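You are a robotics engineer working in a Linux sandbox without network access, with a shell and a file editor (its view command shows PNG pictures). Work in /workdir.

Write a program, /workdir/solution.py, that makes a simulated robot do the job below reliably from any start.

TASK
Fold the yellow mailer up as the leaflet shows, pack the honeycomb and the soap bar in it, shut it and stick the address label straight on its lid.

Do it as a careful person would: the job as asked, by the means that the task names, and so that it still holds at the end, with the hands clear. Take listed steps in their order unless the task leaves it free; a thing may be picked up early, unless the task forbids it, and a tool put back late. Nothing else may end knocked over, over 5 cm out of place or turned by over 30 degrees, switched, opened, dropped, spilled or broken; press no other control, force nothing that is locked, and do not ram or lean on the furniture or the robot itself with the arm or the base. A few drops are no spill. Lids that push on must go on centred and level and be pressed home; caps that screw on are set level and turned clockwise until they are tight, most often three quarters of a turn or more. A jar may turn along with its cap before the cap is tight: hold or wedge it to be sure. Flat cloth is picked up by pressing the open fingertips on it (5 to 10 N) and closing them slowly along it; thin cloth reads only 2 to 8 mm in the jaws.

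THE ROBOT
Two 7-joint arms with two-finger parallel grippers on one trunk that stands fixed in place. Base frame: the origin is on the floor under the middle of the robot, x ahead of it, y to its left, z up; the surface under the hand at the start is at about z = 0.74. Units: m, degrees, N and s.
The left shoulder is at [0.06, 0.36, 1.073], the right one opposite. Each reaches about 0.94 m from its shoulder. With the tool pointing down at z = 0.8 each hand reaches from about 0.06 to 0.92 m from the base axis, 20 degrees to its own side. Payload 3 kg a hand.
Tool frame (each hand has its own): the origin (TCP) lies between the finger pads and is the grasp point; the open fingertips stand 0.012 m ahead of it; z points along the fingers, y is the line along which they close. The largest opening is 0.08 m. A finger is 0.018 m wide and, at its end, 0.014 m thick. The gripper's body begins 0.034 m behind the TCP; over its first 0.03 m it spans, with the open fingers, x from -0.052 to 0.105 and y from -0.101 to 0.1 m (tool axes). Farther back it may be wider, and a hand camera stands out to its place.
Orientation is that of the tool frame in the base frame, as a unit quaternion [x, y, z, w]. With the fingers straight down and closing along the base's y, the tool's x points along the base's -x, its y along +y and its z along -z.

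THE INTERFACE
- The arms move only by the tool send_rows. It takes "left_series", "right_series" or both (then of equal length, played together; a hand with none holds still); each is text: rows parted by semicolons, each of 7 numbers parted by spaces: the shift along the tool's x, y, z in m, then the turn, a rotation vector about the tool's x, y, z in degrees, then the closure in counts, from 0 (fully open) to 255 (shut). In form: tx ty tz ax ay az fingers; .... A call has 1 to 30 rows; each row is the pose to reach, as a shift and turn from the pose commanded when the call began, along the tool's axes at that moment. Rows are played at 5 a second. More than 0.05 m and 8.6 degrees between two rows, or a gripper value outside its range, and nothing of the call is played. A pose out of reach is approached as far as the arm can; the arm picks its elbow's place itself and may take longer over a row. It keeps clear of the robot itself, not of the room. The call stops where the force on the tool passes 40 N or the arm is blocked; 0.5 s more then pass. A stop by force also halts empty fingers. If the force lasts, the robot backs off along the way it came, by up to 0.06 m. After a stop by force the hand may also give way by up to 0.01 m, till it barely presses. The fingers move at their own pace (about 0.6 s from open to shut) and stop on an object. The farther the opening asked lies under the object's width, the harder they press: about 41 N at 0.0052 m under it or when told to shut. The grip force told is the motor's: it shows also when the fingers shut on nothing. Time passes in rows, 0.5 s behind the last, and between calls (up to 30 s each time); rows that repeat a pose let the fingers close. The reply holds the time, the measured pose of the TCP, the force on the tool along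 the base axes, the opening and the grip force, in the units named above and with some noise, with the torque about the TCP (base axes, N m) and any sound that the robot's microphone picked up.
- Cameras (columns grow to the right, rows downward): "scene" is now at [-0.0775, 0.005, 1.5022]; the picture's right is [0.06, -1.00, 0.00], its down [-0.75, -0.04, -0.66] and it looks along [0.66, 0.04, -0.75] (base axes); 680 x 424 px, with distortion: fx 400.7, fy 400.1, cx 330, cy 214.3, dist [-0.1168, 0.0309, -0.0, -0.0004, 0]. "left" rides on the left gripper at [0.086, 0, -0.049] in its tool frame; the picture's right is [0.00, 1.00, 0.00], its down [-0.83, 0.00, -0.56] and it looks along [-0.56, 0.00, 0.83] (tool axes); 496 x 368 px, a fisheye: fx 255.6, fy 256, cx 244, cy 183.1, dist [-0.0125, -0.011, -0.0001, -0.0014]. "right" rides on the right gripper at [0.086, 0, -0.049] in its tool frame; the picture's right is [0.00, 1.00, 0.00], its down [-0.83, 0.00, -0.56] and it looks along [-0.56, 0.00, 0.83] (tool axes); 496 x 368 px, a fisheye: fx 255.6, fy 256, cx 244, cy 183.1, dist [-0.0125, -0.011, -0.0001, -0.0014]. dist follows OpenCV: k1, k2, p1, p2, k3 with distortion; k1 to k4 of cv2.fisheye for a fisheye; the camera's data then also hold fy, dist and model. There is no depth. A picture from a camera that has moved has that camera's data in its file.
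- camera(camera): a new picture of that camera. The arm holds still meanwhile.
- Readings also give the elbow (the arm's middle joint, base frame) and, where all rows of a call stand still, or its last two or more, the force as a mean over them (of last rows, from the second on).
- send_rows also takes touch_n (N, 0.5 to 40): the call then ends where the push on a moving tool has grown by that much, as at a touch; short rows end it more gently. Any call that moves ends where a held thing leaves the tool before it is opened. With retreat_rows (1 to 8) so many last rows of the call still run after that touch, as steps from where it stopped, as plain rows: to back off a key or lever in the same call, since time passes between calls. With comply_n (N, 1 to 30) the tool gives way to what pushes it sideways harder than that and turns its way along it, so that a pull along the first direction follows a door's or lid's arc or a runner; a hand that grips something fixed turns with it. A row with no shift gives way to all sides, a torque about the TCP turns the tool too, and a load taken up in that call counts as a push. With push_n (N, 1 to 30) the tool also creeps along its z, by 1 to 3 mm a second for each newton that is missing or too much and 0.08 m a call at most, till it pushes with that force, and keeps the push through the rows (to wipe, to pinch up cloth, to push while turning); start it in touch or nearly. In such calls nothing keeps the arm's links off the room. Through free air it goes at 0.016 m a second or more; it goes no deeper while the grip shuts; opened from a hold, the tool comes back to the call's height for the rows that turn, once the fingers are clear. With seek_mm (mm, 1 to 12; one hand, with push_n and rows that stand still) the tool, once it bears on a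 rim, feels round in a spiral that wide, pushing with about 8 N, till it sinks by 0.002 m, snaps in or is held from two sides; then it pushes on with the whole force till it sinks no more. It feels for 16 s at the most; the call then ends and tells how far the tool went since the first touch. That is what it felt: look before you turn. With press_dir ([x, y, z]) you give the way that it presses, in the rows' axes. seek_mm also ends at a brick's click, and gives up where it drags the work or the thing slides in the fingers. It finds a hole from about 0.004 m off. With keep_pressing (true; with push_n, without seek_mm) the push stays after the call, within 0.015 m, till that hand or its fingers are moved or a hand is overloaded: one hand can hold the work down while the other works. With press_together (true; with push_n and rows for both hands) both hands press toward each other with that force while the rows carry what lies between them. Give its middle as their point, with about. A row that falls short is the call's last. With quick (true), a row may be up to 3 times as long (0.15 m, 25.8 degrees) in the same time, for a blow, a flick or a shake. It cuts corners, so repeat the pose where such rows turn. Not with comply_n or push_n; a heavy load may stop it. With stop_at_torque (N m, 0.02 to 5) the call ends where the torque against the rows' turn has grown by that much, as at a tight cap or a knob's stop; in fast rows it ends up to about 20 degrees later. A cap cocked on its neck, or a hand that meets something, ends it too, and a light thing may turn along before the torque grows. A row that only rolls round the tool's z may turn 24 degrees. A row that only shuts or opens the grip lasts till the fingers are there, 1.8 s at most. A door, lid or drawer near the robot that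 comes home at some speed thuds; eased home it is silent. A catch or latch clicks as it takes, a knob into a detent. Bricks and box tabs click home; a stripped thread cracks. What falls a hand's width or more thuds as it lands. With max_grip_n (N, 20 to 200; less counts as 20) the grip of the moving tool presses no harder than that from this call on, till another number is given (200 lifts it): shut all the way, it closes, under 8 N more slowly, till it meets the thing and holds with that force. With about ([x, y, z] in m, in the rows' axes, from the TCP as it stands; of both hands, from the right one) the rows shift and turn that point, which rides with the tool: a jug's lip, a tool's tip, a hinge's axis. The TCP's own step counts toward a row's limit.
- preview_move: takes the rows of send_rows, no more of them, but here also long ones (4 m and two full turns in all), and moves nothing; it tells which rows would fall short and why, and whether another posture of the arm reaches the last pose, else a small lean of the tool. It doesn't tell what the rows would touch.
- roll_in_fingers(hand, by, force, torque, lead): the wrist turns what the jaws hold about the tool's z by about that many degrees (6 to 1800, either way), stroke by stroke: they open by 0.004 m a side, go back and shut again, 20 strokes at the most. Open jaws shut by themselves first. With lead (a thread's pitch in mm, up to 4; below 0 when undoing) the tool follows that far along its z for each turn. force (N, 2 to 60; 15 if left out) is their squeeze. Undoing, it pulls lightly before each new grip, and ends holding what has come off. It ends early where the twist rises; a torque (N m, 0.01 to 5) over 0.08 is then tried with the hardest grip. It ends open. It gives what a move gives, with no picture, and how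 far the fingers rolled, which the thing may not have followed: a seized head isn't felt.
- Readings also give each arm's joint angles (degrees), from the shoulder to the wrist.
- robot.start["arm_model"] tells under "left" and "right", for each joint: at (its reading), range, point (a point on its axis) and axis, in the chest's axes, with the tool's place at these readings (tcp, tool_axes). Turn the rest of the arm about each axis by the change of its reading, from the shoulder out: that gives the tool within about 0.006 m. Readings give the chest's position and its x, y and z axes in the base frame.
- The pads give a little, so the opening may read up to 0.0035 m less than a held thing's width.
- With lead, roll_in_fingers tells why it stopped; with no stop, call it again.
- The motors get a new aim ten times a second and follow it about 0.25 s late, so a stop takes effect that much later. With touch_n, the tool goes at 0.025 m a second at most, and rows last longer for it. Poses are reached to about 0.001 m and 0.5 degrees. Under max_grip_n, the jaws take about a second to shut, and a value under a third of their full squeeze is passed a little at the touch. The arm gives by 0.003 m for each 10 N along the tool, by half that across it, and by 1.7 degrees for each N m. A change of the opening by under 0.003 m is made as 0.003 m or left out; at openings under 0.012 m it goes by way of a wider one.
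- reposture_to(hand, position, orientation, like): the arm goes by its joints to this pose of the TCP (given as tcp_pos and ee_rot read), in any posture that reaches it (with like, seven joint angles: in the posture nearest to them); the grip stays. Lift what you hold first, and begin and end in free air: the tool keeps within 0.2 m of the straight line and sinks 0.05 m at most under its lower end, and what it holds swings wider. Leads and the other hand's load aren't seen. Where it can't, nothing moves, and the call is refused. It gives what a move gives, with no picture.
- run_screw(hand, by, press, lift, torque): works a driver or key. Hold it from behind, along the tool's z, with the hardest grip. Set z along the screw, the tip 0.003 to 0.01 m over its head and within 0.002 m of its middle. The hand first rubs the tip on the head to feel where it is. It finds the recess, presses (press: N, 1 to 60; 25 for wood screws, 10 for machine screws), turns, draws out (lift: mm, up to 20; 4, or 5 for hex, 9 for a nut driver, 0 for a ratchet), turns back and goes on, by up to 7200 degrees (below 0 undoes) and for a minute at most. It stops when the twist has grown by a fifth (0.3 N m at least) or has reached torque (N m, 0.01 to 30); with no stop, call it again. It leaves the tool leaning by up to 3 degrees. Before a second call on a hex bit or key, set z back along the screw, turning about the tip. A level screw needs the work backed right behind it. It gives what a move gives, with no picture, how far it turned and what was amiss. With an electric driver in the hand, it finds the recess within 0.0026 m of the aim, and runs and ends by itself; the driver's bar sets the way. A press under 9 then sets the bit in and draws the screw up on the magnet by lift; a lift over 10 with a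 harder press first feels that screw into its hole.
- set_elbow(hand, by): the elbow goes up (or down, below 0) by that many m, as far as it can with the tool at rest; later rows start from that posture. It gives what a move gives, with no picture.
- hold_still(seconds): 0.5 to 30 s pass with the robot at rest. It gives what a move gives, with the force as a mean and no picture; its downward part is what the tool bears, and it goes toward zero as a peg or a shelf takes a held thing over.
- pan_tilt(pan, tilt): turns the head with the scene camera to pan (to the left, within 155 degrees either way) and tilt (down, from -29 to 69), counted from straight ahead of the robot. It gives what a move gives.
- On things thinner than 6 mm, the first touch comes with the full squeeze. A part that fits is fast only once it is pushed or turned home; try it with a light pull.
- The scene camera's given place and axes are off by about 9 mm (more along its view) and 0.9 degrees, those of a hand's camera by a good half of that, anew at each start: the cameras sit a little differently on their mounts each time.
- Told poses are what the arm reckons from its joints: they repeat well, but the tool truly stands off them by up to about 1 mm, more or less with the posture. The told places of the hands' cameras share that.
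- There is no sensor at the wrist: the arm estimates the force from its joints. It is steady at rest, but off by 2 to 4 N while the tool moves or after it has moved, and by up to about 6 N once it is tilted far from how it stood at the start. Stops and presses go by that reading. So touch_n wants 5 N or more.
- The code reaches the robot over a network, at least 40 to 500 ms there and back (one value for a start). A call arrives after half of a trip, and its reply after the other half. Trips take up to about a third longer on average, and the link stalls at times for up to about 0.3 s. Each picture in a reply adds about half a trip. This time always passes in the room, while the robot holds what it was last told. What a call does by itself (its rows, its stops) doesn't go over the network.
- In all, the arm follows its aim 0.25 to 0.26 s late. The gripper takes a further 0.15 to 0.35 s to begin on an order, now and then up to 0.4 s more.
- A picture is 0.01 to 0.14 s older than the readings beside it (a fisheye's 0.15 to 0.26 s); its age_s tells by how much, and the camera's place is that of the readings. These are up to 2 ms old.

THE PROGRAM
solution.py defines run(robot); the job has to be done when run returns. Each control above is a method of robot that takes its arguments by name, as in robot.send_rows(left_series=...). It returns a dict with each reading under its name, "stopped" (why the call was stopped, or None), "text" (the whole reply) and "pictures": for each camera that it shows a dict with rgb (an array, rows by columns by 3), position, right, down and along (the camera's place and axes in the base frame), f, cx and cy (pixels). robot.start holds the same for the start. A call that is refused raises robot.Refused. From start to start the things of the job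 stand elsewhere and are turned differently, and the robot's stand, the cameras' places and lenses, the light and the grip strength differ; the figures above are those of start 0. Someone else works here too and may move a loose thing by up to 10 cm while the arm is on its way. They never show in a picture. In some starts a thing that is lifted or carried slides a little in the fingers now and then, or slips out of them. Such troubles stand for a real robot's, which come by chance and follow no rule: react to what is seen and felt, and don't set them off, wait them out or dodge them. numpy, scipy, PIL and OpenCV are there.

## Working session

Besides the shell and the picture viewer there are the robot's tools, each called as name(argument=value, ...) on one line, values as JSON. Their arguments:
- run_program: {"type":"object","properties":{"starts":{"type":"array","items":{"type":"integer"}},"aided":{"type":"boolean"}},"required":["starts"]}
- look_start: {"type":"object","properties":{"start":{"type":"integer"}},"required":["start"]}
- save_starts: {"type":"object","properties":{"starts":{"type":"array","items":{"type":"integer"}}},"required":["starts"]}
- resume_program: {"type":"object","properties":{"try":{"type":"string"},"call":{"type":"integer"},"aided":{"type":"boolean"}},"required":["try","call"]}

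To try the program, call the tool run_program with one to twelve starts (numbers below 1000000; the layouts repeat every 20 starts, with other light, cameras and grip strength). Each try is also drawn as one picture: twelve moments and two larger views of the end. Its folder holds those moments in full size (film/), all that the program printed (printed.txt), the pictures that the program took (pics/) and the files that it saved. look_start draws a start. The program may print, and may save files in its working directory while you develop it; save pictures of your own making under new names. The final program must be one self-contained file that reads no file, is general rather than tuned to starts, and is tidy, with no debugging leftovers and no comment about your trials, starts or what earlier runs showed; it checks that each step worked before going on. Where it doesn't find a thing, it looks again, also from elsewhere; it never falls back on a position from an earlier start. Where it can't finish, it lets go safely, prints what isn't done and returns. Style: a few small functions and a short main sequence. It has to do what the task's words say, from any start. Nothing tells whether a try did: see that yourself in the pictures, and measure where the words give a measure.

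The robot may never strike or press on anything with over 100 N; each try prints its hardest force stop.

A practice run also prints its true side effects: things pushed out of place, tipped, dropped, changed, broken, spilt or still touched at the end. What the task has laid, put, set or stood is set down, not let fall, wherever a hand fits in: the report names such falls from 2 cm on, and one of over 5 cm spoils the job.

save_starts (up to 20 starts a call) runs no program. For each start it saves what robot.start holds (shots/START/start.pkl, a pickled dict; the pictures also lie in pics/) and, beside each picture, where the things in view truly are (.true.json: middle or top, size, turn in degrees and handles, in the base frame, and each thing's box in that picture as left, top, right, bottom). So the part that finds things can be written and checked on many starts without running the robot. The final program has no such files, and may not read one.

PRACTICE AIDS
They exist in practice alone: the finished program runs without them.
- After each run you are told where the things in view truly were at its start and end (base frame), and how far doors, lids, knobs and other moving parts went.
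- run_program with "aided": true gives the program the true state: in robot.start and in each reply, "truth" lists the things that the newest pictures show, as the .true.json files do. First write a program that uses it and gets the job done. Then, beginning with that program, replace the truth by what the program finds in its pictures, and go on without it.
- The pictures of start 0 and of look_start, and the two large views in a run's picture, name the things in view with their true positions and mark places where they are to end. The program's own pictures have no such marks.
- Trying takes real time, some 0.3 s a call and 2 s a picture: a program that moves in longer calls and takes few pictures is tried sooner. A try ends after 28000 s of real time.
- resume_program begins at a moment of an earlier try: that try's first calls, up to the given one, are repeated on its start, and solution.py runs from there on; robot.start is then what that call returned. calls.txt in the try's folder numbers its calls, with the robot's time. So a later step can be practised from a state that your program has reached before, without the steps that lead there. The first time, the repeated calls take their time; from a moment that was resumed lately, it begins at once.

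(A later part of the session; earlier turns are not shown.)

```bash
cd /workdir && cat src/a_base.py src/b_sight.py
```

```text
"""Folds the mailer, packs the honeycomb and the soap bar, shuts the lid and labels it.

Lengths are in mm and angles in degrees. The mailer's frame has its origin on the table under
the middle of its base, u to the right, v toward the lid and w up. Hand poses are written for
the right hand; the left hand plays them mirrored, so +u is always the hand's own side.
"""
import cv2
import numpy as np
from scipy import ndimage
from scipy.optimize import least_squares
from scipy.spatial.transform import Rotation

TABLE = 740
U, V, W = np.eye(3)


class Trouble(Exception):
    """A step did not work."""


def need(condition, what):
    if not condition:
        raise Trouble(what)


# ---------------------------------------------------------------- geometry

def sin(angle):
    return np.sin(np.radians(angle))


def cos(angle):
    return np.cos(np.radians(angle))


def length(vector):
    return np.linalg.norm(vector)


def wrap(angle, period=360):
    return (angle + period / 2) % period - period / 2


def turn(axis, angle=1):
    return Rotation.from_rotvec(np.multiply(axis, angle), degrees=True).as_matrix()


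def turn_vector(start, end):
    return Rotation.from_matrix(start.T @ end).as_rotvec(degrees=True)


def span(start, end, step):
    """Values from behind start up to end, at most step apart."""
    return np.linspace(start, end, int(np.ceil(abs(end - start) / step)) + 1)[1:]


class Pose:
    """A place p with axes R; for a hand also the gap between its jaws (None: as it is)."""

    def __init__(self, p=(0, 0, 0), R=np.eye(3), gap=None):
        self.p, self.R, self.gap = np.array(p, float), R, gap

    def __mul__(self, other):
        return Pose(self.points(other.p), self.R @ other.R, other.gap)

    def points(self, points):
        return np.asarray(points) @ self.R.T + self.p

    def inverse(self):
        return Pose(-self.R.T @ self.p, self.R.T)

    def moved(self, u=0, v=0, w=0):
        return Pose(self.p + (u, v, w), self.R, self.gap)

    def back(self, by):
        return Pose(self.p - by * self.R[:, 2], self.R, self.gap)

    def jaws(self, gap):
        return Pose(self.p, self.R, gap)

    def distance(self, other):
        return length(self.p - other.p) + length(turn_vector(self.R, other.R))

    def mirrored(self, side):
        return Pose(self.p * (side, 1, 1), np.diag([side, 1, 1]) @ self.R @ np.diag([1, side, 1]), self.gap)

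    @property
    def yaw(self):
        return np.degrees(np.arctan2(self.R[1, 0], self.R[0, 0]))


def on_table(x, y, yaw=-90, height=0):
    return Pose((x, y, TABLE + height), turn(W, yaw))


def hinged(point, axis, angle):
    """The motion that turns things about a line."""
    return Pose(point - turn(axis, angle) @ point, turn(axis, angle))


def rising(slope):
    """The direction of a card that rises at slope from a crease along u, toward -v."""
    return np.array([0, -cos(slope), sin(slope)])


def leaning(toward=0, lean=0):
    """Tool axes of a hand that points down and leans, camera first, toward a bearing."""
    return turn(W, toward) @ turn(V, lean) @ turn(U, 180)


def astride(slope=90, lean=0):
    """Tool axes for jaws astride a rising card."""
    return turn(U, 90 - slope) @ leaning(0, lean)


def tip(point, axes, gap=None, spot=(0, 0, 12)):
    """The pose that has a spot of the tool, by default the middle of its tips, at point."""
    return Pose(point - axes @ spot, axes, gap)


# ---------------------------------------------------------------- shapes

def slab(outline, top, foot=0):
    return np.array([(u, v, w) for w in (foot, top) for u, v in outline], float)


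def oblong(u0, u1, v0, v1):
    return [(u0, v0), (u1, v0), (u1, v1), (u0, v1)]


def block(size):
    return [slab(oblong(-size[0] / 2, size[0] / 2, -size[1] / 2, size[1] / 2), size[2])]


# panel: the panel it hangs on, a point and the direction of its crease, its outline when flat
PANELS = {
    'base': (None, (0, 0), U, oblong(-88.5, 88.5, -61.5, 61.5)),
    'front': ('base', (0, -61.5), -U, oblong(-85, 85, -123.5, -61.5)),
    'back': ('base', (0, 61.5), U, oblong(-85, 85, 61.5, 124)),
    'lid': ('back', (0, 124), U, oblong(-77, 77, 124, 244)),
    'tuck': ('lid', (0, 244), U, [(-72, 244), (72, 244), (72, 287), (60, 299), (-60, 299), (-72, 287)]),
}
SIDE_PANELS = {
    'front ear': ('front', 85, [(85, -65), (142, -65), (142, -105), (117, -119), (85, -120)]),
    'back ear': ('back', 85, [(85, 65), (142, 65), (142, 106), (117, 120), (85, 121)]),
    'wing': ('lid', 77, [(77, 126), (100, 137), (118, 157), (131, 178), (131, 218), (77, 236)]),
    'outer wall': ('base', 88.5, oblong(88.5, 151.5, -62.5, 62.5)),
    'rim': ('{} outer wall', 151.5, oblong(151.5, 158.5, -59, 59)),
    'inner wall': ('{} rim', 158.5, oblong(158.5, 218, -57.5, 57.5)),
}
for _name, _side in (('left', -1), ('right', 1)):
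    PANELS.update({f'{_name} {panel}': (parent.format(_name), (_side * u, 0), -_side * V, np.multiply(outline, (_side, 1)))
                   for panel, (parent, u, outline) in SIDE_PANELS.items()})
GOODS = {'honeycomb': (88, 55, 21), 'soap bar': (70, 45, 18)}
FEEDER = oblong(-60, 60, -50, 92)  # seen from above, about the middle of its label
LABEL_HEIGHT, TOP_THICKNESS = 75, 33


def panel_poses(folds):
    """How each panel has moved from where it lies in the flat blank, given the angles of the creases."""
    poses = {None: Pose()}
    for name, (parent, crease, axis, _) in PANELS.items():
        poses[name] = poses[parent] * hinged(np.array([*crease, 1.5]), axis, folds.get(name, 0))
    return poses


def mailer(folds):
    """The corners of each panel of the mailer."""
    poses = panel_poses(folds)
    return [poses[name].points(slab(panel[3], 3)) for name, panel in PANELS.items()]


# ---------------------------------------------------------------- sight

def pixels(picture, rays):
    """Where rays, in the camera's axes, fall in its picture."""
    k, ahead = picture['dist'], np.maximum(rays[..., 2], 1)
    aside = np.hypot(rays[..., 0], rays[..., 1]) + 1e-9
    if picture['model'] == 'fisheye':
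        r, terms = np.arctan2(aside, ahead), k[:4]
    else:
        r, terms = aside / ahead, (k[0], k[1], k[4])
    scale = r * np.polyval([*terms[::-1], 1], np.minimum(r * r, 2)) / aside
    return ((picture['f'] * scale * rays[..., 0] + picture['cx']).astype(np.float32),
            (picture['fy'] * scale * rays[..., 1] + picture['cy']).astype(np.float32))


def distance_to(mask):
    return cv2.distanceTransform(np.uint8(~mask), cv2.DIST_L2, cv2.DIST_MASK_PRECISE)


def grown(mask, by):
    return distance_to(mask) <= by


def shrunk(mask, by):
    return ~grown(~mask, by)


def opened(mask, by):
    return grown(shrunk(mask, by), by)


def closed(mask, by):
    return shrunk(grown(mask, by), by)


class View:
    """A picture laid on a level plane as a map of 1 mm cells, with its cells sorted by colour."""

    def __init__(self, picture, mount, middle, reach, height=0):
        axes = np.column_stack([picture[axis] for axis in ('right', 'down', 'along')])
        self.eye, self.level = Pose(1000 * np.array(picture['position']), axes) * mount, TABLE + height
        self.corner = np.round(middle[:2]) - reach
        self.x, self.y = np.meshgrid(*(start + np.arange(2 * reach) for start in self.corner))
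        rays = self.eye.inverse().points(np.dstack([self.x, self.y, np.full_like(self.x, self.level)]))
        rgb = cv2.remap(cv2.GaussianBlur(np.float32(picture['rgb']), (0, 0), 0.6), *pixels(picture, rays), cv2.INTER_LINEAR)
        rgb = np.where(rgb.min(2, keepdims=True) > 0, rgb, 0) + 8
        self.sort(rgb)

    def sort(self, rgb):
        """Colours are taken relative to the table top, the bluest large area in sight."""
        lit = rgb[::4, ::4][rgb[::4, ::4, 1] > 45]
        need(len(lit) > 100, 'the table is out of sight')
        blueness = np.log(lit[:, 2] / lit[:, 0])
        r, g, b = np.moveaxis(rgb / np.median(lit[blueness > np.percentile(blueness, 95) - 0.12], 0), 2, 0)
        warm, red, warmth = np.log(r / b), np.log(r / g), np.maximum(r, g) - b
        yellow = shrunk((warm > 1.15) & (red < 0.53) & (red > 0.2) & (g > 0.35), 2)
        self.card = grown(yellow, 9) & (warmth > cv2.dilate(warmth * yellow, np.ones((19, 19))) / 2)
        self.table = (warm < 0.14) & (red < 0.09) & (g > 0.35) & (g < 1.45)
        self.green = (red < -0.02) & (warm - red > 0.25)
        self.orange = (red > 0.44) & (red > 0.24 + 0.15 * warm) & (g > 0.4)
        self.warm = (warmth > 0.27) | self.green
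        self.white = (warm > 0.25) & (warm < 0.7) & (r > 1.4)
        self.dark = (warm < 0.45) & (r < 1.1)

    def cells(self, points, mount=Pose()):
        """Where points show on the map, if the camera sits off by mount."""
        rays = (self.eye * mount.inverse() * self.eye.inverse()).points(points) - self.eye.p
        return self.eye.p[:2] + rays[:, :2] * (self.level - self.eye.p[2]) / rays[:, 2:] - self.corner

    def shadow(self, solids, mount=Pose()):
        """The cells that convex solids cover."""
        mask = np.zeros(self.x.shape, np.uint8)
        for solid in solids:
            cv2.fillConvexPoly(mask, cv2.convexHull(np.int32(np.round(self.cells(solid, mount)))), 1)
        return mask > 0


def read(image, cells, outside=0):
    return ndimage.map_coordinates(image, cells.T[::-1], order=1, cval=outside)


class Outline:
    """The border between a thing's cells and its background in a view."""

    def __init__(self, view, thing, background):
        self.view, self.thing, self.background = view, thing, background
        self.offset = cv2.GaussianBlur(distance_to(thing) - distance_to(~thing), (0, 0), 1)
        self.doubt = distance_to(thing) + distance_to(background)

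    def search(self, solids, guess, turns):
        """The pose (x, y, yaw) at which solids cover the most of the thing, and the share that fits."""
        field = cv2.resize(np.float32(self.thing) - self.background, None, fx=0.25, fy=0.25, interpolation=cv2.INTER_AREA)
        best = (-np.inf, None)
        for yaw in guess[2] + np.array(turns):
            shadow = self.view.shadow([on_table(*guess[:2], yaw).points(solid) for solid in solids])
            shape = np.float32(shadow) * 2 - (distance_to(shadow) < 10)
            shape = cv2.resize(shape, field.shape, interpolation=cv2.INTER_AREA)
            left, top, width, height = cv2.boundingRect(np.uint8(shape != 0))
            score = cv2.filter2D(field, -1, shape[top:top + height, left:left + width], borderType=cv2.BORDER_CONSTANT)
            _, peak, _, cell = cv2.minMaxLoc(score / np.abs(shape).sum())
            shift = 4 * (np.array(cell) - (left + width // 2, top + height // 2))
            best = max(best, (peak, (*(guess[:2] + shift), yaw)))
        return np.array(best[1]), best[0]

    def errors(self, solids, mount, slack):
        """A function that tells how far points of the solids' silhouette lie off the border."""
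        cells, shadow = self.view.cells(np.vstack(solids), mount), np.float32(self.view.shadow(solids, mount))
        picks, first = [], 0
        for solid in solids:
            ring = first + cv2.convexHull(np.float32(cells[first:first + len(solid)]), returnPoints=False).ravel()
            picks += [(i, j, t) for i, j in zip(ring, np.roll(ring, -1))
                      for t in np.arange(4, length(cells[j] - cells[i]) - 4, 4) / length(cells[j] - cells[i])]
            first += len(solid)
        i, j, t = (np.array(column) for column in zip(*picks))
        spots, along = cells[i] + t[:, None] * (cells[j] - cells[i]), cells[j] - cells[i]
        outward = along[:, ::-1] * (1, -1) / np.linalg.norm(along, axis=1, keepdims=True)
        keep = (read(shadow, spots + 3 * outward) + read(shadow, spots + 8 * outward) == 0) & (
            read(self.doubt, spots, 999) < slack)
        i, j, t = i[keep], j[keep], t[keep, None]

        def errors(solids, mount):
            cells = self.view.cells(np.vstack(solids), mount)
            return read(self.offset, cells[i] + t * (cells[j] - cells[i]))
        return errors


def fit(outlines, model, start, spread):
    """Fits model(values), which gives solids and a camera mount for each outline, to the outlines.

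    Returns the values and the errors that are left in each outline."""
    values = start = np.array(start, float)
    for slack in (40, 22, 13):
        solids, mounts = model(values)
        gauges = [outline.errors(solids, mount, slack) for outline, mount in zip(outlines, mounts)]

        def errors(values):
            solids, mounts = model(values)
            return [gauge(solids, mount) for gauge, mount in zip(gauges, mounts)]

        def slopes(values):
            return np.column_stack([(misfit(values + d) - misfit(values - d)) / (2 * d.sum()) for d in np.diag(spread) / 100])

        def misfit(values):
            return np.concatenate([*errors(values), 2 * (values - start) / spread])
        values = least_squares(misfit, values, slopes, loss='cauchy', f_scale=(slack / 12) ** 2, x_scale=spread, max_nfev=12).x
    return values, errors(values)


def locate(outlines, shape, guess, turns, loose=()):
    """Finds shape(*loose values) near guess. Returns (x, y, yaw, *loose values) and the share that fits."""
    def model(values):
        return [on_table(*values[:3]).points(solid) for solid in shape(*values[3:])], [Pose()] * len(outlines)
    rough, share = outlines[0].search(shape(*loose), np.array(guess, float), turns)
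    values, _ = fit(outlines, model, [*rough, *loose], [30, 30, 10] + [30] * len(loose))
    return values, share


def camera_mounts(views, middle):
    """How each camera sits off its told place, from (camera, view) pairs that show the flat blank."""
    names, blank = sorted({name for name, _ in views}), mailer({})
    outlines = [Outline(view, view.card, view.table) for _, view in views]
    seen = [locate([outline], lambda: blank, (*middle, 0), range(0, 360, 10))[0] for outline in outlines]
    start = np.array([seen[0]] + [seen[0] * 0] * 2 * len(names))
    for (name, view), place in zip(views, seen):
        if name == 'scene':
            start[1 + 2 * names.index(name)] = view.eye.R.T @ (*(seen[0] - place)[:2], 0)

    def mounts(values):
        return {name: Pose(v[:3], turn(v[3:])) for name, v in zip(names, values[3:].reshape(-1, 6))}

    def model(values):
        return [on_table(*values[:3]).points(solid) for solid in blank], [mounts(values)[name] for name, _ in views]
    spread = [50, 50, 10] + sum(([8] * 3 + [1.5] * 3 if name == 'scene' else [4] * 3 + [0.5] * 3 for name in names), [])
    values, errors = fit(outlines, model, start.ravel(), spread)
    return mounts(values), values, errors


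def find_good(view, name, edge):
    """The pose of the honeycomb or the soap bar on the table and the share that fits, or None."""
    card = grown(shrunk(view.card, 12), 16)
    free = ~card & (view.x > edge) & (view.x < edge + 520)
    green = opened(view.green & free, 2)
    if name == 'soap bar':
        blobs, _ = ndimage.label(opened(closed((view.white | green) & free, 4), 12))
        mark = np.float32((blobs > 0) & (np.bincount(blobs.ravel())[blobs] < 5500)) / 2 + green
    else:
        mark = np.float32(opened(view.orange & free, 2) & ~grown(green, 25))
    density = cv2.blur(mark, (41, 41))
    if density.max() < 0.2:
        return None
    row, column = np.unravel_index(density.argmax(), density.shape)
    near = np.hypot(view.x - view.x[row, column], view.y - view.y[row, column]) < (60 if name == 'soap bar' else 85)
    thing = ndimage.binary_fill_holes(closed(view.warm & free & near, 3))
    outline = Outline(view, thing, view.table | card)
    place, share = locate([outline], lambda: block(GOODS[name]), (view.x[row, column], view.y[row, column], 0), range(0, 180, 10))
    return (on_table(*place[:2], wrap(place[2] + 60, 180) - 60), share) if share > 0.55 else None


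def find_label(view):
    """The pose of the label's middle on a view's plane, its v pointing away from the robot, or None."""
    paper = ndimage.binary_fill_holes(closed(view.white, 3))
    sheet = [slab(oblong(-50, 50, -50, 50), view.level - TABLE, view.level - TABLE - 0.1)]
    place, share = locate([Outline(view, paper, (view.dark | view.table | view.card) & ~paper)], lambda: sheet, (view.x.mean(), view.y.mean(), -90), range(-45, 45, 6))
    return on_table(*place[:2], wrap(place[2] + 90, 90) - 90, view.level - TABLE), share
```

```bash
cd /workdir && cat src/c_rig.py src/d_find.py
```

```text
# ---------------------------------------------------------------- arms

ELBOW_HEIGHT = 1.04
ELBOW_OUT = [-70, 85, 90, 135, -60, 60, -40]


class Arm:
    """One arm. Its poses are given in the mailer's frame, mirrored for the left arm."""

    def __init__(self, rig, name):
        self.rig, self.name, self.side = rig, name, 1 if name == 'right' else -1
        self.shoulder = 1000 * np.array(rig.robot.start['arm_model'][name]['point'][0][:2])
        self.aim, self.low_elbow = self.measured().jaws(self.opening), False

    def reading(self, what):
        return np.array(self.rig.reply[f'{self.name}_{what}'])

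    def measured(self):
        return Pose(1000 * self.reading('tcp_pos'), Rotation.from_quat(self.reading('ee_rot')).as_matrix())

    def sync(self):
        self.aim = self.measured().jaws(self.aim.gap)

    def world(self, pose):
        return self.rig.box * pose.mirrored(self.side)

    def local(self, pose):
        return (self.rig.box.inverse() * pose).mirrored(self.side)

    def at(self, frame, pose):
        """A pose given in another frame than the mailer's."""
        return self.local(frame * pose.mirrored(self.side))

    @property
    def here(self):
        return self.local(self.aim)

    @property
    def lag(self):
        """How far the hand is pushed off its aim: about 1 mm for every 3 N."""
        return self.local(self.measured()).p - self.here.p

    @property
    def opening(self):
        return 1000 * self.reading('opening')

    def rows(self, poses, step, turn_step):
        """Poses in the base frame, cut into rows."""
        rows = [self.aim]
        for goal in poses:
            last, twist = rows[-1], turn_vector(rows[-1].R, goal.R)
            count = max(1, np.ceil(length(goal.p - last.p) / step), np.ceil(length(twist) / turn_step))
            rows += [Pose(last.p + share * (goal.p - last.p), last.R @ turn(twist, share), last.gap if goal.gap is None else goal.gap)
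                     for share in np.arange(1, count + 1) / count]
        return rows[1:]

    def series(self, rows):
        steps = [self.aim.inverse() * row for row in rows]
        return '; '.join(' '.join(f'{number:.5f}' for number in (*step.p / 1000, *turn_vector(np.eye(3), step.R)))
                         + f' {np.clip(255 * (1 - step.gap / 80), 0, 255):.0f}' for step in steps)

    def go(self, *poses, **options):
        return self.rig.go({self: poses}, **options)

    def jaws(self, gap, rows=4, **options):
        self.go(*[self.here.jaws(gap)] * rows, **options)

    def feel(self, goal, give, step=2):
        """Creeps toward goal until the hand lags by give. Tells whether it met something."""
        start = self.here
        for share in span(0, 1, step / length(goal.p - start.p)):
            self.go(Pose(start.p + share * (goal.p - start.p), goal.R))
            if self.lag @ (start.p - goal.p) > give * length(goal.p - start.p):
                return True
        return False

    def reach(self, pose):
        """How far a pose lies from the shoulder, seen from above."""
        return length(self.world(pose).p[:2] - self.shoulder)

    def near_lock(self):
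        """With the elbow high the wrist gets nearly straight, and its joints then run to their limits."""
        return self.reading('joint angles')[5] < 60

    def set_elbow(self, height=ELBOW_HEIGHT):
        by = float(height - self.reading('elbow')[2])
        if abs(by) > 0.02:
            self.rig.reply = self.rig.robot.set_elbow(hand=self.name, by=by)

    def swing_to(self, pose, like=ELBOW_OUT):
        """Goes to a pose by the joints, through free air. Tells whether the arm can."""
        goal = self.world(pose)
        try:
            self.rig.reply = self.rig.robot.reposture_to(
                hand=self.name, position=(goal.p / 1000).tolist(), like=list(like),
                orientation=Rotation.from_matrix(goal.R).as_quat().tolist())
        except self.rig.robot.Refused:
            return False
        self.sync()
        self.low_elbow = like is ELBOW_OUT
        return not self.rig.reply['stopped']


class Rig:
    """The robot, and what it knows of the table and the mailer."""

    def __init__(self, robot):
        self.robot, self.reply, self.box, self.clicks = robot, robot.start, on_table(0, 0), 0
        self.arms = self.left, self.right = Arm(self, 'left'), Arm(self, 'right')
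        self.mounts = dict.fromkeys(('scene', 'left', 'right'), Pose())
        self.edge = self.left_end = self.feeder_side = None

    def other(self, arm):
        return self.left if arm is self.right else self.right

    def wait(self, seconds):
        self.reply = self.robot.hold_still(seconds=seconds)

    def picture(self, camera):
        self.wait(0.5)
        return self.robot.camera(camera=camera)['pictures'][camera]

    def view(self, camera, middle, reach, height=0):
        return View(self.picture(camera), self.mounts[camera], middle, reach, height)

    def go(self, paths, step=40, turn_step=8, harmless=('short by',), **options):
        """Plays a list of poses for one arm or for both. After a harmless stop the arms go on, once."""
        rows = {arm: arm.rows([arm.world(pose) for pose in poses], step, turn_step) for arm, poses in paths.items()}
        count = max(map(len, rows.values()))
        rows = {arm: own + own[-1:] * (count - len(own)) for arm, own in rows.items()}
        done = 0
        while done < count:
            end = done + 1
            while end < min(count, done + 24) and all(
                    length(turn_vector(arm.aim.R, own[end].R)) < (23 if arm.near_lock() else 46) for arm, own in rows.items()):
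                end += 1
            idle = {arm: [arm.here] for arm in self.arms if arm not in rows}
            hitch = self.send({arm: own[done:end] for arm, own in rows.items()}, options)
            if hitch:
                need(any(reason in hitch for reason in harmless), hitch)
                reached = done + np.argmin([sum(own[i].distance(arm.aim) for arm, own in rows.items()) for i in range(done, end)])
                rest = {arm: [arm.local(row) for row in own[reached:]] for arm, own in rows.items()}
                return self.go({**rest, **(idle if self.reply['stopped'] else {})}, step, turn_step, (), **options)
            done = end

    def send(self, rows, options):
        """One call. Returns why it did not reach its last row, if it did not."""
        self.reply = self.robot.send_rows(**{f'{arm.name}_series': arm.series(own) for arm, own in rows.items()}, **options)
        lines, hitch = self.reply['text'].splitlines(), self.reply['stopped']
        self.clicks += sum(line.count('click') for line in lines if 'heard' in line)
        for arm, own in rows.items():
            arm.aim = own[-1]
        if hitch:
            for arm in self.arms:
                arm.sync()
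            return ' '.join(line for line in lines if 'stopped' in line) or hitch
        for arm in rows:
            short = ' '.join(line for line in lines if f'{arm.name} hand out of reach' in line)
            if short:
                hitch = short
                arm.sync()
                arm.set_elbow(ELBOW_HEIGHT + 0.06)
            elif arm.low_elbow and arm.near_lock() and arm.reading('elbow')[2] > ELBOW_HEIGHT + 0.035:
                arm.set_elbow()
        return hitch


# ---------------------------------------------------------------- finding things

REST = tip((520, 420, 330), leaning())
LOOKOUT = tip((180, 0, 240), leaning())


def rise(rig, height, *arms):
    rig.go({arm: [arm.here.moved(w=max(0, height - arm.here.p[2]))] for arm in arms or rig.arms})


def rest(rig, *arms):
    """Takes hands up and out to the sides, where they hide nothing."""
    rise(rig, 240, *arms)
    rig.go({arm: [arm.at(on_table(0, 0), REST)] for arm in arms or rig.arms})


def blank_in_sight(rig):
    view = rig.view('scene', (600, 50), 550)
    place, share = locate([Outline(view, view.card, view.table)], lambda: mailer({}), (600, 50, 0), range(0, 360, 10))
    need(share > 0.6, 'the flat blank is not in sight')
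    return on_table(*place)


def calibrate(rig):
    """Looks at the flat blank from seven places and learns how the cameras really sit."""
    before = blank_in_sight(rig)
    middle, views = before.points((0, 60, 0))[:2], []
    for arm in rig.arms:
        for bearing in (-70, -10, 50):
            lookout = tip((105 * cos(bearing), 105 * sin(bearing), 280), leaning(bearing))
            arm.go(arm.at(on_table(min(middle[0], 620), middle[1]), lookout))
            views.append((arm.name, rig.view(arm.name, middle, 340)))
        rest(rig, arm)
    need(before.distance(blank_in_sight(rig)) < 4, 'the blank does not lie still')
    mounts, place, errors = camera_mounts(views + [('scene', rig.view('scene', middle, 340))], middle)
    need(np.median(np.abs(np.concatenate(errors))) < 1.5, 'the cameras disagree')
    rig.mounts, rig.box = mounts, on_table(*place[:3])


def measure_table(rig):
    """Finds the table's near edge and left end, and how far the label feeder stands in."""
    def filled(counts):
        return np.flatnonzero(counts > 0.4 * np.percentile(counts, 80))
    under = rig.view('scene', (600, 150), 550, -TOP_THICKNESS)
    rig.edge = under.x[0, filled(under.table.sum(0))[0]]
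    top = rig.view('scene', (rig.edge + 250, 500), 250)
    rig.left_end = top.y[filled(top.table.sum(1))[-1], 0]
    rig.feeder_side = look_for_label(rig).points(slab(FEEDER, 0))[:, 1].max()


def survey(rig):
    rig.reply = rig.robot.pan_tilt(pan=0, tilt=52)
    rise(rig, 330)
    for arm in rig.arms:
        need(arm.swing_to(REST), 'an arm cannot get out of the way')
    persist(rig, calibrate)
    measure_table(rig)


def persist(rig, step, *details, tries=4):
    """Runs a step; if it fails, lets go and runs it afresh."""
    for _ in range(tries - 1):
        try:
            return step(rig, *details)
        except Trouble:
            let_go(rig)
    return step(rig, *details)


def let_go(rig):
    """Opens the jaws a little and draws both hands back."""
    for arm in rig.arms:
        arm.sync()
        arm.jaws(min(80, arm.opening + 15))
        arm.go(arm.here.back(50), step=10)
    rest(rig)


def look_for_label(rig):
    label, share = find_label(rig.view('scene', (rig.edge + 170, -340), 260, LABEL_HEIGHT))
    need(share > 0.7, 'the label is not in sight')
    return label


def look_for_goods(rig):
    view = rig.view('scene', (rig.edge + 280, 340), 340, 15)
    found = {name: find_good(view, name, rig.edge) for name in GOODS}
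    return {name: seen[0] for name, seen in found.items() if seen}


def sight(rig, cameras, folds, loose=()):
    """Finds the mailer near where it was. Returns its pose and the angles of the loose creases."""
    views = [rig.view(camera, rig.box.points((0, 60, 0)), 380) for camera in cameras]
    values, share = locate([Outline(view, view.card, view.table) for view in views],
                           lambda *angles: mailer({**folds, **dict(zip(loose, angles))}),
                           (*rig.box.p[:2], rig.box.yaw), range(-40, 41, 5), [folds[name] for name in loose])
    need(share > 0.3, 'the mailer is not in sight')
    return on_table(*values[:3]), values[3:]


def look(rig, folds, loose=()):
    """Finds the mailer with all three cameras, the hands above its sides."""
    rise(rig, 240)
    x, y, _ = rig.box.points((0, 40, 0))
    rig.go({arm: [arm.at(on_table(min(x, 650), y), LOOKOUT)] for arm in rig.arms})
    rig.box, angles = sight(rig, ('scene', 'left', 'right'), folds, loose)
    return angles


def need_unmoved(rig, folds):
    need(sight(rig, ['scene'], folds)[0].distance(rig.box) < 10, 'the mailer has been moved')
```

```bash
cd /workdir && cat src/e_room.py src/f_walls.py src/g_sides.py
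```

```text
# ---------------------------------------------------------------- making room

def station(rig, side):
    """Where the mailer stands while a hand (1 right, -1 left) works beside it."""
    return on_table(np.clip(560, rig.edge + 90, rig.edge + 320), max(rig.feeder_side + (400 if side > 0 else 270), 0))


def good_grip(arm, good, name, lean=0, lift=0, gap=None):
    return arm.at(good, tip((0, 0, GOODS[name][2] - 10 + lift), leaning(0, lean), gap))


def easy_lean(arm, good, name):
    """The lean along a good that brings it within easy reach."""
    return min((0, -20, 20), key=lambda lean: max(225, abs(arm.reach(good_grip(arm, good, name, lean).back(200)) - 545)))


def pick(rig, name, good):
    """The left hand takes a good by its sides. Returns where the good lay and how the hand leans."""
    arm = rig.left
    lean = easy_lean(arm, good, name)
    arm.go(good_grip(arm, good, name, lean, 200, 80), good_grip(arm, good, name, lean, 100))
    found = find_good(rig.view('left', good.p, 170, 15), name, rig.edge)
    need(found and length(found[0].p - good.p) < 25, f'the {name} is not where it was')
    good = on_table(*found[0].p[:2], good.yaw + wrap(found[0].yaw - good.yaw, 180))
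    arm.go(good_grip(arm, good, name, lean, 30), step=20)
    arm.go(good_grip(arm, good, name, lean), touch_n=10)
    arm.jaws(0, 8, max_grip_n=20)
    need(abs(arm.opening - GOODS[name][1]) < 6, f'the {name} is not in the jaws')
    return good, lean


def release_good(arm, pose):
    arm.go(pose, step=6)
    arm.jaws(arm.opening + 8)
    arm.go(arm.here.moved(w=100), step=20, max_grip_n=200)


def park_goods(rig):
    """Sets the goods down left of the mailer's ways."""
    arm, line = rig.left, min(max(station(rig, 1).p[1] + 230, station(rig, -1).p[1] + 335), rig.left_end - 90)
    spots = sorted((on_table(x, line + 45, 0) for x in rig.edge + np.arange(60, 400, 10)), key=lambda spot: abs(spot.p[0] - 480))
    for _ in range(5):
        goods = look_for_goods(rig)
        need(len(goods) == len(GOODS), 'a good is not in sight')
        astray = [name for name, good in goods.items()
                  if good.points(block(GOODS[name])[0])[:, 1].min() < line or easy_lean(arm, good, name)]
        if not astray:
            return
        name = max(astray, key=lambda name: goods[name].p[1])
        spot = next(spot for spot in spots if all(length(spot.p - goods[other].p) > 115 for other in goods if other != name))
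        good, lean = pick(rig, name, goods[name])
        arm.go(good_grip(arm, good, name, lean, 28), good_grip(arm, spot, name, lean, 28), step=20)
        release_good(arm, good_grip(arm, spot, name, lean))
        rest(rig, arm)
    raise Trouble('the goods do not stay where they are put')


def presser(u, v, w, toward=0, lean=22):
    """A shut hand with the low edge of its tips at a point."""
    return tip((u, v, w), leaning(toward, lean), 0, (9, 0, 12))


def drag_grip(rig, way, twist):
    """Where on the blank, in its frame, the two hands best press to take it along a way."""
    card = np.zeros((700, 700), np.uint8)
    for *_, outline in PANELS.values():
        cv2.fillPoly(card, [np.int32(outline) + 350], 1)
    margin = distance_to(~closed(card > 0, 3))

    def cost(grip):
        ends = grip.points([(-105, 0, 0), (105, 0, 0)])
        spots = np.array([place.points(ends)[:, :2] for place in way])
        reach = np.linalg.norm(spots - [arm.shoulder for arm in rig.arms], axis=2)
        return (30 * max(0, 22 - read(margin, ends[:, :2] + 350).min()) + 30 * max(0, rig.edge + 30 - spots[..., 0].min())
                + max(150, np.abs(reach - 500).max()) + length(grip.p - (0, 60, 0)) / 5)
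    return min((Pose((u, v, 0), turn(W, -90 - twist / 2 - rig.box.yaw)) for u in range(-60, 61, 10) for v in range(-20, 141, 10)), key=cost)


def drag(rig, way, twist):
    """Two fingertips press the flat blank and take it through the poses of a way."""
    grip = drag_grip(rig, [rig.box] + way, twist)

    def play(places, heights, step):
        rig.go({arm: [arm.at(place * grip, presser(105, 0, w, 0, 12)) for place in places for w in heights] for arm in rig.arms}, step)
    play([rig.box], (120, 25), 30)
    play([rig.box], (-3,), 5)
    need_unmoved(rig, {})
    play(way, (-3,), 10)
    rig.box = way[-1]
    play([rig.box], (25,), 10)


def lay_out(rig):
    """Turns the blank so that its front wall faces the robot and juts out over the table's edge."""
    y = station(rig, -1).p[1]
    goal = on_table(min(rig.edge + 101, max(560, rig.edge + 45)), y)
    for _ in range(8):
        look(rig, {})
        twist = wrap(goal.yaw - rig.box.yaw)
        if abs(twist) < 2.5 and abs(goal.p[0] - rig.box.p[0]) < 6 and abs(goal.p[1] - rig.box.p[1]) < 15:
            return
        if abs(twist) < 12:
            drag(rig, [goal], twist)
            continue
        stroke = twist / np.ceil(abs(twist) / 80)
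        way = [on_table(np.clip(600, rig.edge + 180, rig.edge + 250), y, rig.box.yaw + angle) * Pose((0, -60, 0))
               for angle in (0, *span(0, stroke, 4))]
        drag(rig, way + [goal.moved(15)] if stroke == twist else way, stroke)
    raise Trouble('the blank does not follow the hands')


# ---------------------------------------------------------------- front and back walls

def wall_grip(u, depth, slope, lean=0, gap=None, tilt=0, slack=0):
    """Jaws on the front wall, depth off its crease, with the base tilted up about the back crease."""
    return Pose((u, 61.5, 1.5) + (123 - slack) * rising(tilt) + depth * rising(slope), astride(slope, lean), gap)


def lifting_pad(share, push, depth=10):
    """The open hand whose near pad bears on the front wall's edge, a share of the way up."""
    arm = 123 * rising(39 * share) + 62 * rising(39 * share + 14 * share ** 0.5)
    return tip((30, 61.5, 1.5) + arm * (1 - push / length(arm)), astride(75 - 20 * share), 80, (0, 40, 12 - depth))


def need_card(arm, what):
    need(1 < arm.opening < 6, f'the {what} is not in the jaws')


def slide(rig, arm, place):
    """Takes the mailer along by the hand that holds it."""
    grip, rig.box = arm.here, place
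    arm.go(grip.moved(w=1), grip, step=12)


def take_front_wall(rig):
    """The left hand holds the lid down; the right lifts the front wall by its edge and grips it."""
    lifter, holder = rig.right, rig.left
    lay_out(rig)
    rig.go({holder: [presser(-30, 190, 120), presser(-30, 190, 15)],
            lifter: [lifting_pad(0, -8).moved(w=w) for w in (120, 25)]}, 30)
    holder.go(presser(-30, 190, -4), step=4)
    need_unmoved(rig, {})
    lifter.go(lifting_pad(0, -8), lifting_pad(0, 5.5), step=4)
    lifter.go(*[lifting_pad(share, 5.5 * (1 - share ** 2)) for share in (0.01, 0.04, *span(0, 1, 0.1))], step=12)
    lifter.go(lifting_pad(1, 0, 14), step=6)
    for gap in (64, 48, 32, 20, 10):
        lifter.jaws(gap, 1)
    lifter.jaws(0)
    need_card(lifter, 'front wall')
    holder.go(presser(-30, 190, 40), presser(150, 150, 200), step=20)
    lifter.go(*[wall_grip(30, 58, 60, tilt=tilt) for tilt in span(50, 0, 5)], step=15)


def fold_walls(rig):
    """Swings the base over onto the lid to crease the back wall, and back; then creases the front wall."""
    lifter, holder = rig.right, rig.left

    def swing(start, end, slack):
        lifter.go(*[wall_grip(30, depth, 60 + 0.4 * tilt, tilt=tilt, slack=slack) for tilt in span(start, end, 5)], step=15)
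    slide(rig, lifter, station(rig, -1))
    need(lifter.feel(wall_grip(30, 24, 60), 2), 'the front crease does not meet the table')
    depth = (lifter.local(lifter.measured()).p[2] - 0.7) / sin(60)
    lifter.go(wall_grip(30, depth, 60))
    slide(rig, lifter, on_table(np.clip(470, rig.edge - 30, rig.edge + 170), rig.box.p[1]))
    holder.go(presser(55, 210, 60, 45, 30), presser(55, 210, 12, 45, 30), step=20)
    holder.go(presser(55, 210, -3, 45, 30), step=4)
    swing(0, 105, 3)
    holder.go(presser(55, 210, 30, 45, 30), presser(200, 210, 150, 45, 30), presser(330, 100, 260), step=20)
    swing(105, 135, 4)
    rig.wait(10)
    swing(135, 0, 2)
    slide(rig, lifter, station(rig, 1))
    lifter.go(wall_grip(30, depth, 112))
    rig.wait(10)
    lifter.go(wall_grip(30, depth, 63))
    need_card(lifter, 'front wall')
    lifter.jaws(33)
    lifter.go(lifter.here.back(70), step=20)
    look(rig, {'front': 63, 'back': 65, 'lid': 0}, ('back', 'lid'))


# ---------------------------------------------------------------- side walls

# A fingertip's way with a flap: the flap's angle, the spot (u, v) that it touches, the hand's bearing and lean.
FLAP_WAYS = {
    'back ear': [(-14, 139, 95, 0, 39), (25, 139, 95, 0, 39), (60, 133, 97, -15, 35), (90, 131, 101, -42, 26),
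                 (115, 125, 105, -62, 20), (135, 120, 107, -72, 20), (150, 118, 108, -72, 20)],
    'front ear': [(-15, 129, -104, -38, 28), (138, 129, -104, -38, 28)],
    'wing': [(-22, 123, 199, 18, 45), (20, 116, 195, 18, 45), (60, 111, 195, -5, 40), (90, 108, 194, -30, 38),
             (120, 105, 193, -50, 43), (140, 108, 192, -57, 46), (162, 118, 191, -65, 50)],
}
UPRIGHT = {'front': 91, 'back': 88, 'lid': -10}


def fold_flap(arm, flap, before=UPRIGHT, after=UPRIGHT):
    """A fingertip folds a flap far in and holds it there, so that it springs back to about square."""
    way = np.transpose(FLAP_WAYS[flap])

    def finger(angle):
        u, v, toward, lean = (np.interp(angle, way[0], column) for column in way[1:])
        folds = {name: np.interp(angle, (0, 70), (before[name], after[name])) for name in after}
        panel, axes = panel_poses({**folds, f'right {flap}': angle})[f'right {flap}'], leaning(toward, lean)
        outward = -panel.R[:, 2]
        return tip(panel.points((u, v, 0)) + outward * (np.abs(outward @ axes[:, :2]) @ (9, 14)), axes, 0)
    start, top = way[0, 0], way[0, -1]
    arm.go(finger(start).back(80))
    arm.set_elbow()
    arm.go(*map(finger, (start, *span(start, top, 10))), step=12)
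    arm.rig.wait(6)
    arm.go(*map(finger, span(top, 65, 10)), finger(65).back(80), step=15)


def grip_front_wall(arm, grip):
    arm.go(grip.moved(w=80).jaws(36))
    arm.set_elbow()
    arm.go(grip.back(50), grip, step=12)
    arm.jaws(0, 5)
    need_card(arm, 'front wall')


def heel(behind=0, w=31, gap=None):
    """Jaws astride the front wall's end, so deep that the hand's body leans on the folded back ear."""
    return Pose((80, behind - 60.3, w), astride(96, 10), gap)


def prop_walls(rig):
    """Folds the right back ear in and props both walls upright with the right hand."""
    left, right = rig.arms
    grip_front_wall(left, wall_grip(55, 44, 63, 25))
    fold_flap(right, 'back ear', {'back': 63}, {'back': 78})
    right.go(heel(30, 160))
    slide(rig, left, station(rig, -1))
    rig.go({left: [wall_grip(55, 44, 90, 25)], right: [heel(30, 100, 77)]})
    right.set_elbow()
    right.go(heel(30, 50), step=10)
    right.go(heel(30, 36), heel(15, 33), heel(), step=3)
    right.jaws(0, 6)
    need_card(right, 'front wall')
    left.jaws(33)
    left.go(left.here.moved(w=80), tip((200, -40, 170), leaning(0, 10)), step=25)


def left_ears(rig):
    fold_flap(rig.left, 'back ear')
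    rig.right.go(hinged(np.array([0, -61.5, 1.5]), U, 6) * heel(), step=3)
    fold_flap(rig.left, 'front ear', {'front': 87}, {'front': 87})
    rig.right.go(heel(), step=3)


def lift_side(arm, width, top):
    """The other hand tips the mailer over its far edge, width off its middle, so that a fingertip gets
    under the side flap. The fingertip folds the flap up while the mailer comes down again."""
    rig, holder = arm.rig, arm.rig.other(arm)
    grip = holder.here

    def tipped(roll):
        return hinged(np.array([width, 0, 0]), V, roll) * grip

    def finger(angle, roll=14, lean=34, beyond=0):
        slope = max(90 - lean - roll, angle)
        edge = np.array([88.5, -10, 1.5]) + (130 + beyond) * np.array([cos(angle), 0, sin(angle)])
        pose = tip(edge - 18 * np.array([cos(slope), 0, sin(slope)]), leaning(0, lean + roll), 0, (-9, 0, 12))
        return hinged(np.array([-width, 0, 0]), V, -roll) * pose
    arm.go(finger(0, beyond=25).moved(w=70))
    arm.set_elbow()
    holder.go(*map(tipped, span(0, 14, 2)), step=10)
    arm.go(finger(0, beyond=25).moved(w=-35), finger(0, beyond=-5).moved(w=-35), finger(0), step=10)
    angles = span(0, top, 2.5)
    rolls, leans = np.interp(angles, (5, 35), (14, 0)), np.interp(angles, (0, 60, 100), (34, 30, 15))
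    rig.go({holder: list(map(tipped, rolls)), arm: [finger(*row, -row[0] / 20) for row in zip(angles, rolls, leans)]})
    rig.wait(3)
    arm.go(*[finger(angle, 0, 30) for angle in span(top, 25, 10)], finger(25, 0, 30, 25), step=20)


def roller(inner, outer=90):
    """Open jaws about the side flap, whose inner and outer wall rise at these angles from the outside."""
    def toward(angle):
        return np.array([cos(angle), 0, sin(angle)])
    tilt = np.interp(inner, (150, 180, 230, 270), (28, 22, 8, 0))
    pad = (88.5, 0, 1.5) + 63 * toward(outer) + 7 * toward((outer + inner) / 2) + 44 * toward(inner) + 1.5 * toward(inner - 90)
    if inner < 180 - tilt:
        pad += 14 * toward(-tilt)
    gap = 60 if inner <= 150 else (90.5 - pad[0]) / cos(tilt) + np.interp(inner, (150, 170), (16, 0))
    return tip(pad + gap / 2 * toward(-tilt), turn(V, tilt) @ leaning(-90), gap)


def pinch(w, gap=None):
    return tip((85.5, 0, w), leaning(-90), gap)


def close_side(arm):
    """Rolls the inner wall in over the ears, pinches it upright and presses it home with the palm."""
    rig, loose = arm.rig, {'harmless': ('short by', 'left the tool')}
    arm.go(roller(35, 35).moved(30), roller(35, 35))
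    arm.go(*[roller(inner, np.interp(inner, (35, 60, 100, 130, 150), (35, 52, 72, 85, 88))) for inner in span(35, 150, 12)], step=15, **loose)
    for inner in (180, 210, 240, 255, 270):
        arm.go(*map(roller, span(inner - (30 if inner < 250 else 15), inner, 5)), roller(inner), step=5, **loose)
    rig.clicks = 0
    for _ in range(3):
        press_rim(arm, 5)
        arm.jaws(0, 5, **loose)
        press_rim(arm, 8)
        arm.jaws(20, **loose)
        if rig.clicks >= 2:
            break
        arm.go(pinch(23), step=3)
    need(rig.clicks >= 2, 'the tabs of the side wall do not click home')
    arm.jaws(24)
    press_rim(arm, 6)
    arm.go(pinch(22, 30), pinch(22), pinch(100), step=15)


def press_rim(arm, give):
    if arm.lag[2] < give:
        arm.feel(pinch(9), give, 1.5)


def close_left_side(rig):
    lift_side(rig.left, 151.5, 85)
    close_side(rig.left)


def right_ears(rig):
    left, right = rig.arms
    grip_front_wall(left, wall_grip(55, 46, 90, 18))
    right.go(*[heel(0, 34, 77)] * 4, heel(0, 110), tip((200, -30, 170), leaning(0, 10)), step=25)
    slide(rig, left, station(rig, 1))
    fold_flap(right, 'front ear')


def close_right_side(rig):
    lift_side(rig.right, 90, 80)
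    close_side(rig.right)
    slide(rig, rig.left, station(rig, -1))
    rig.left.jaws(33)
```

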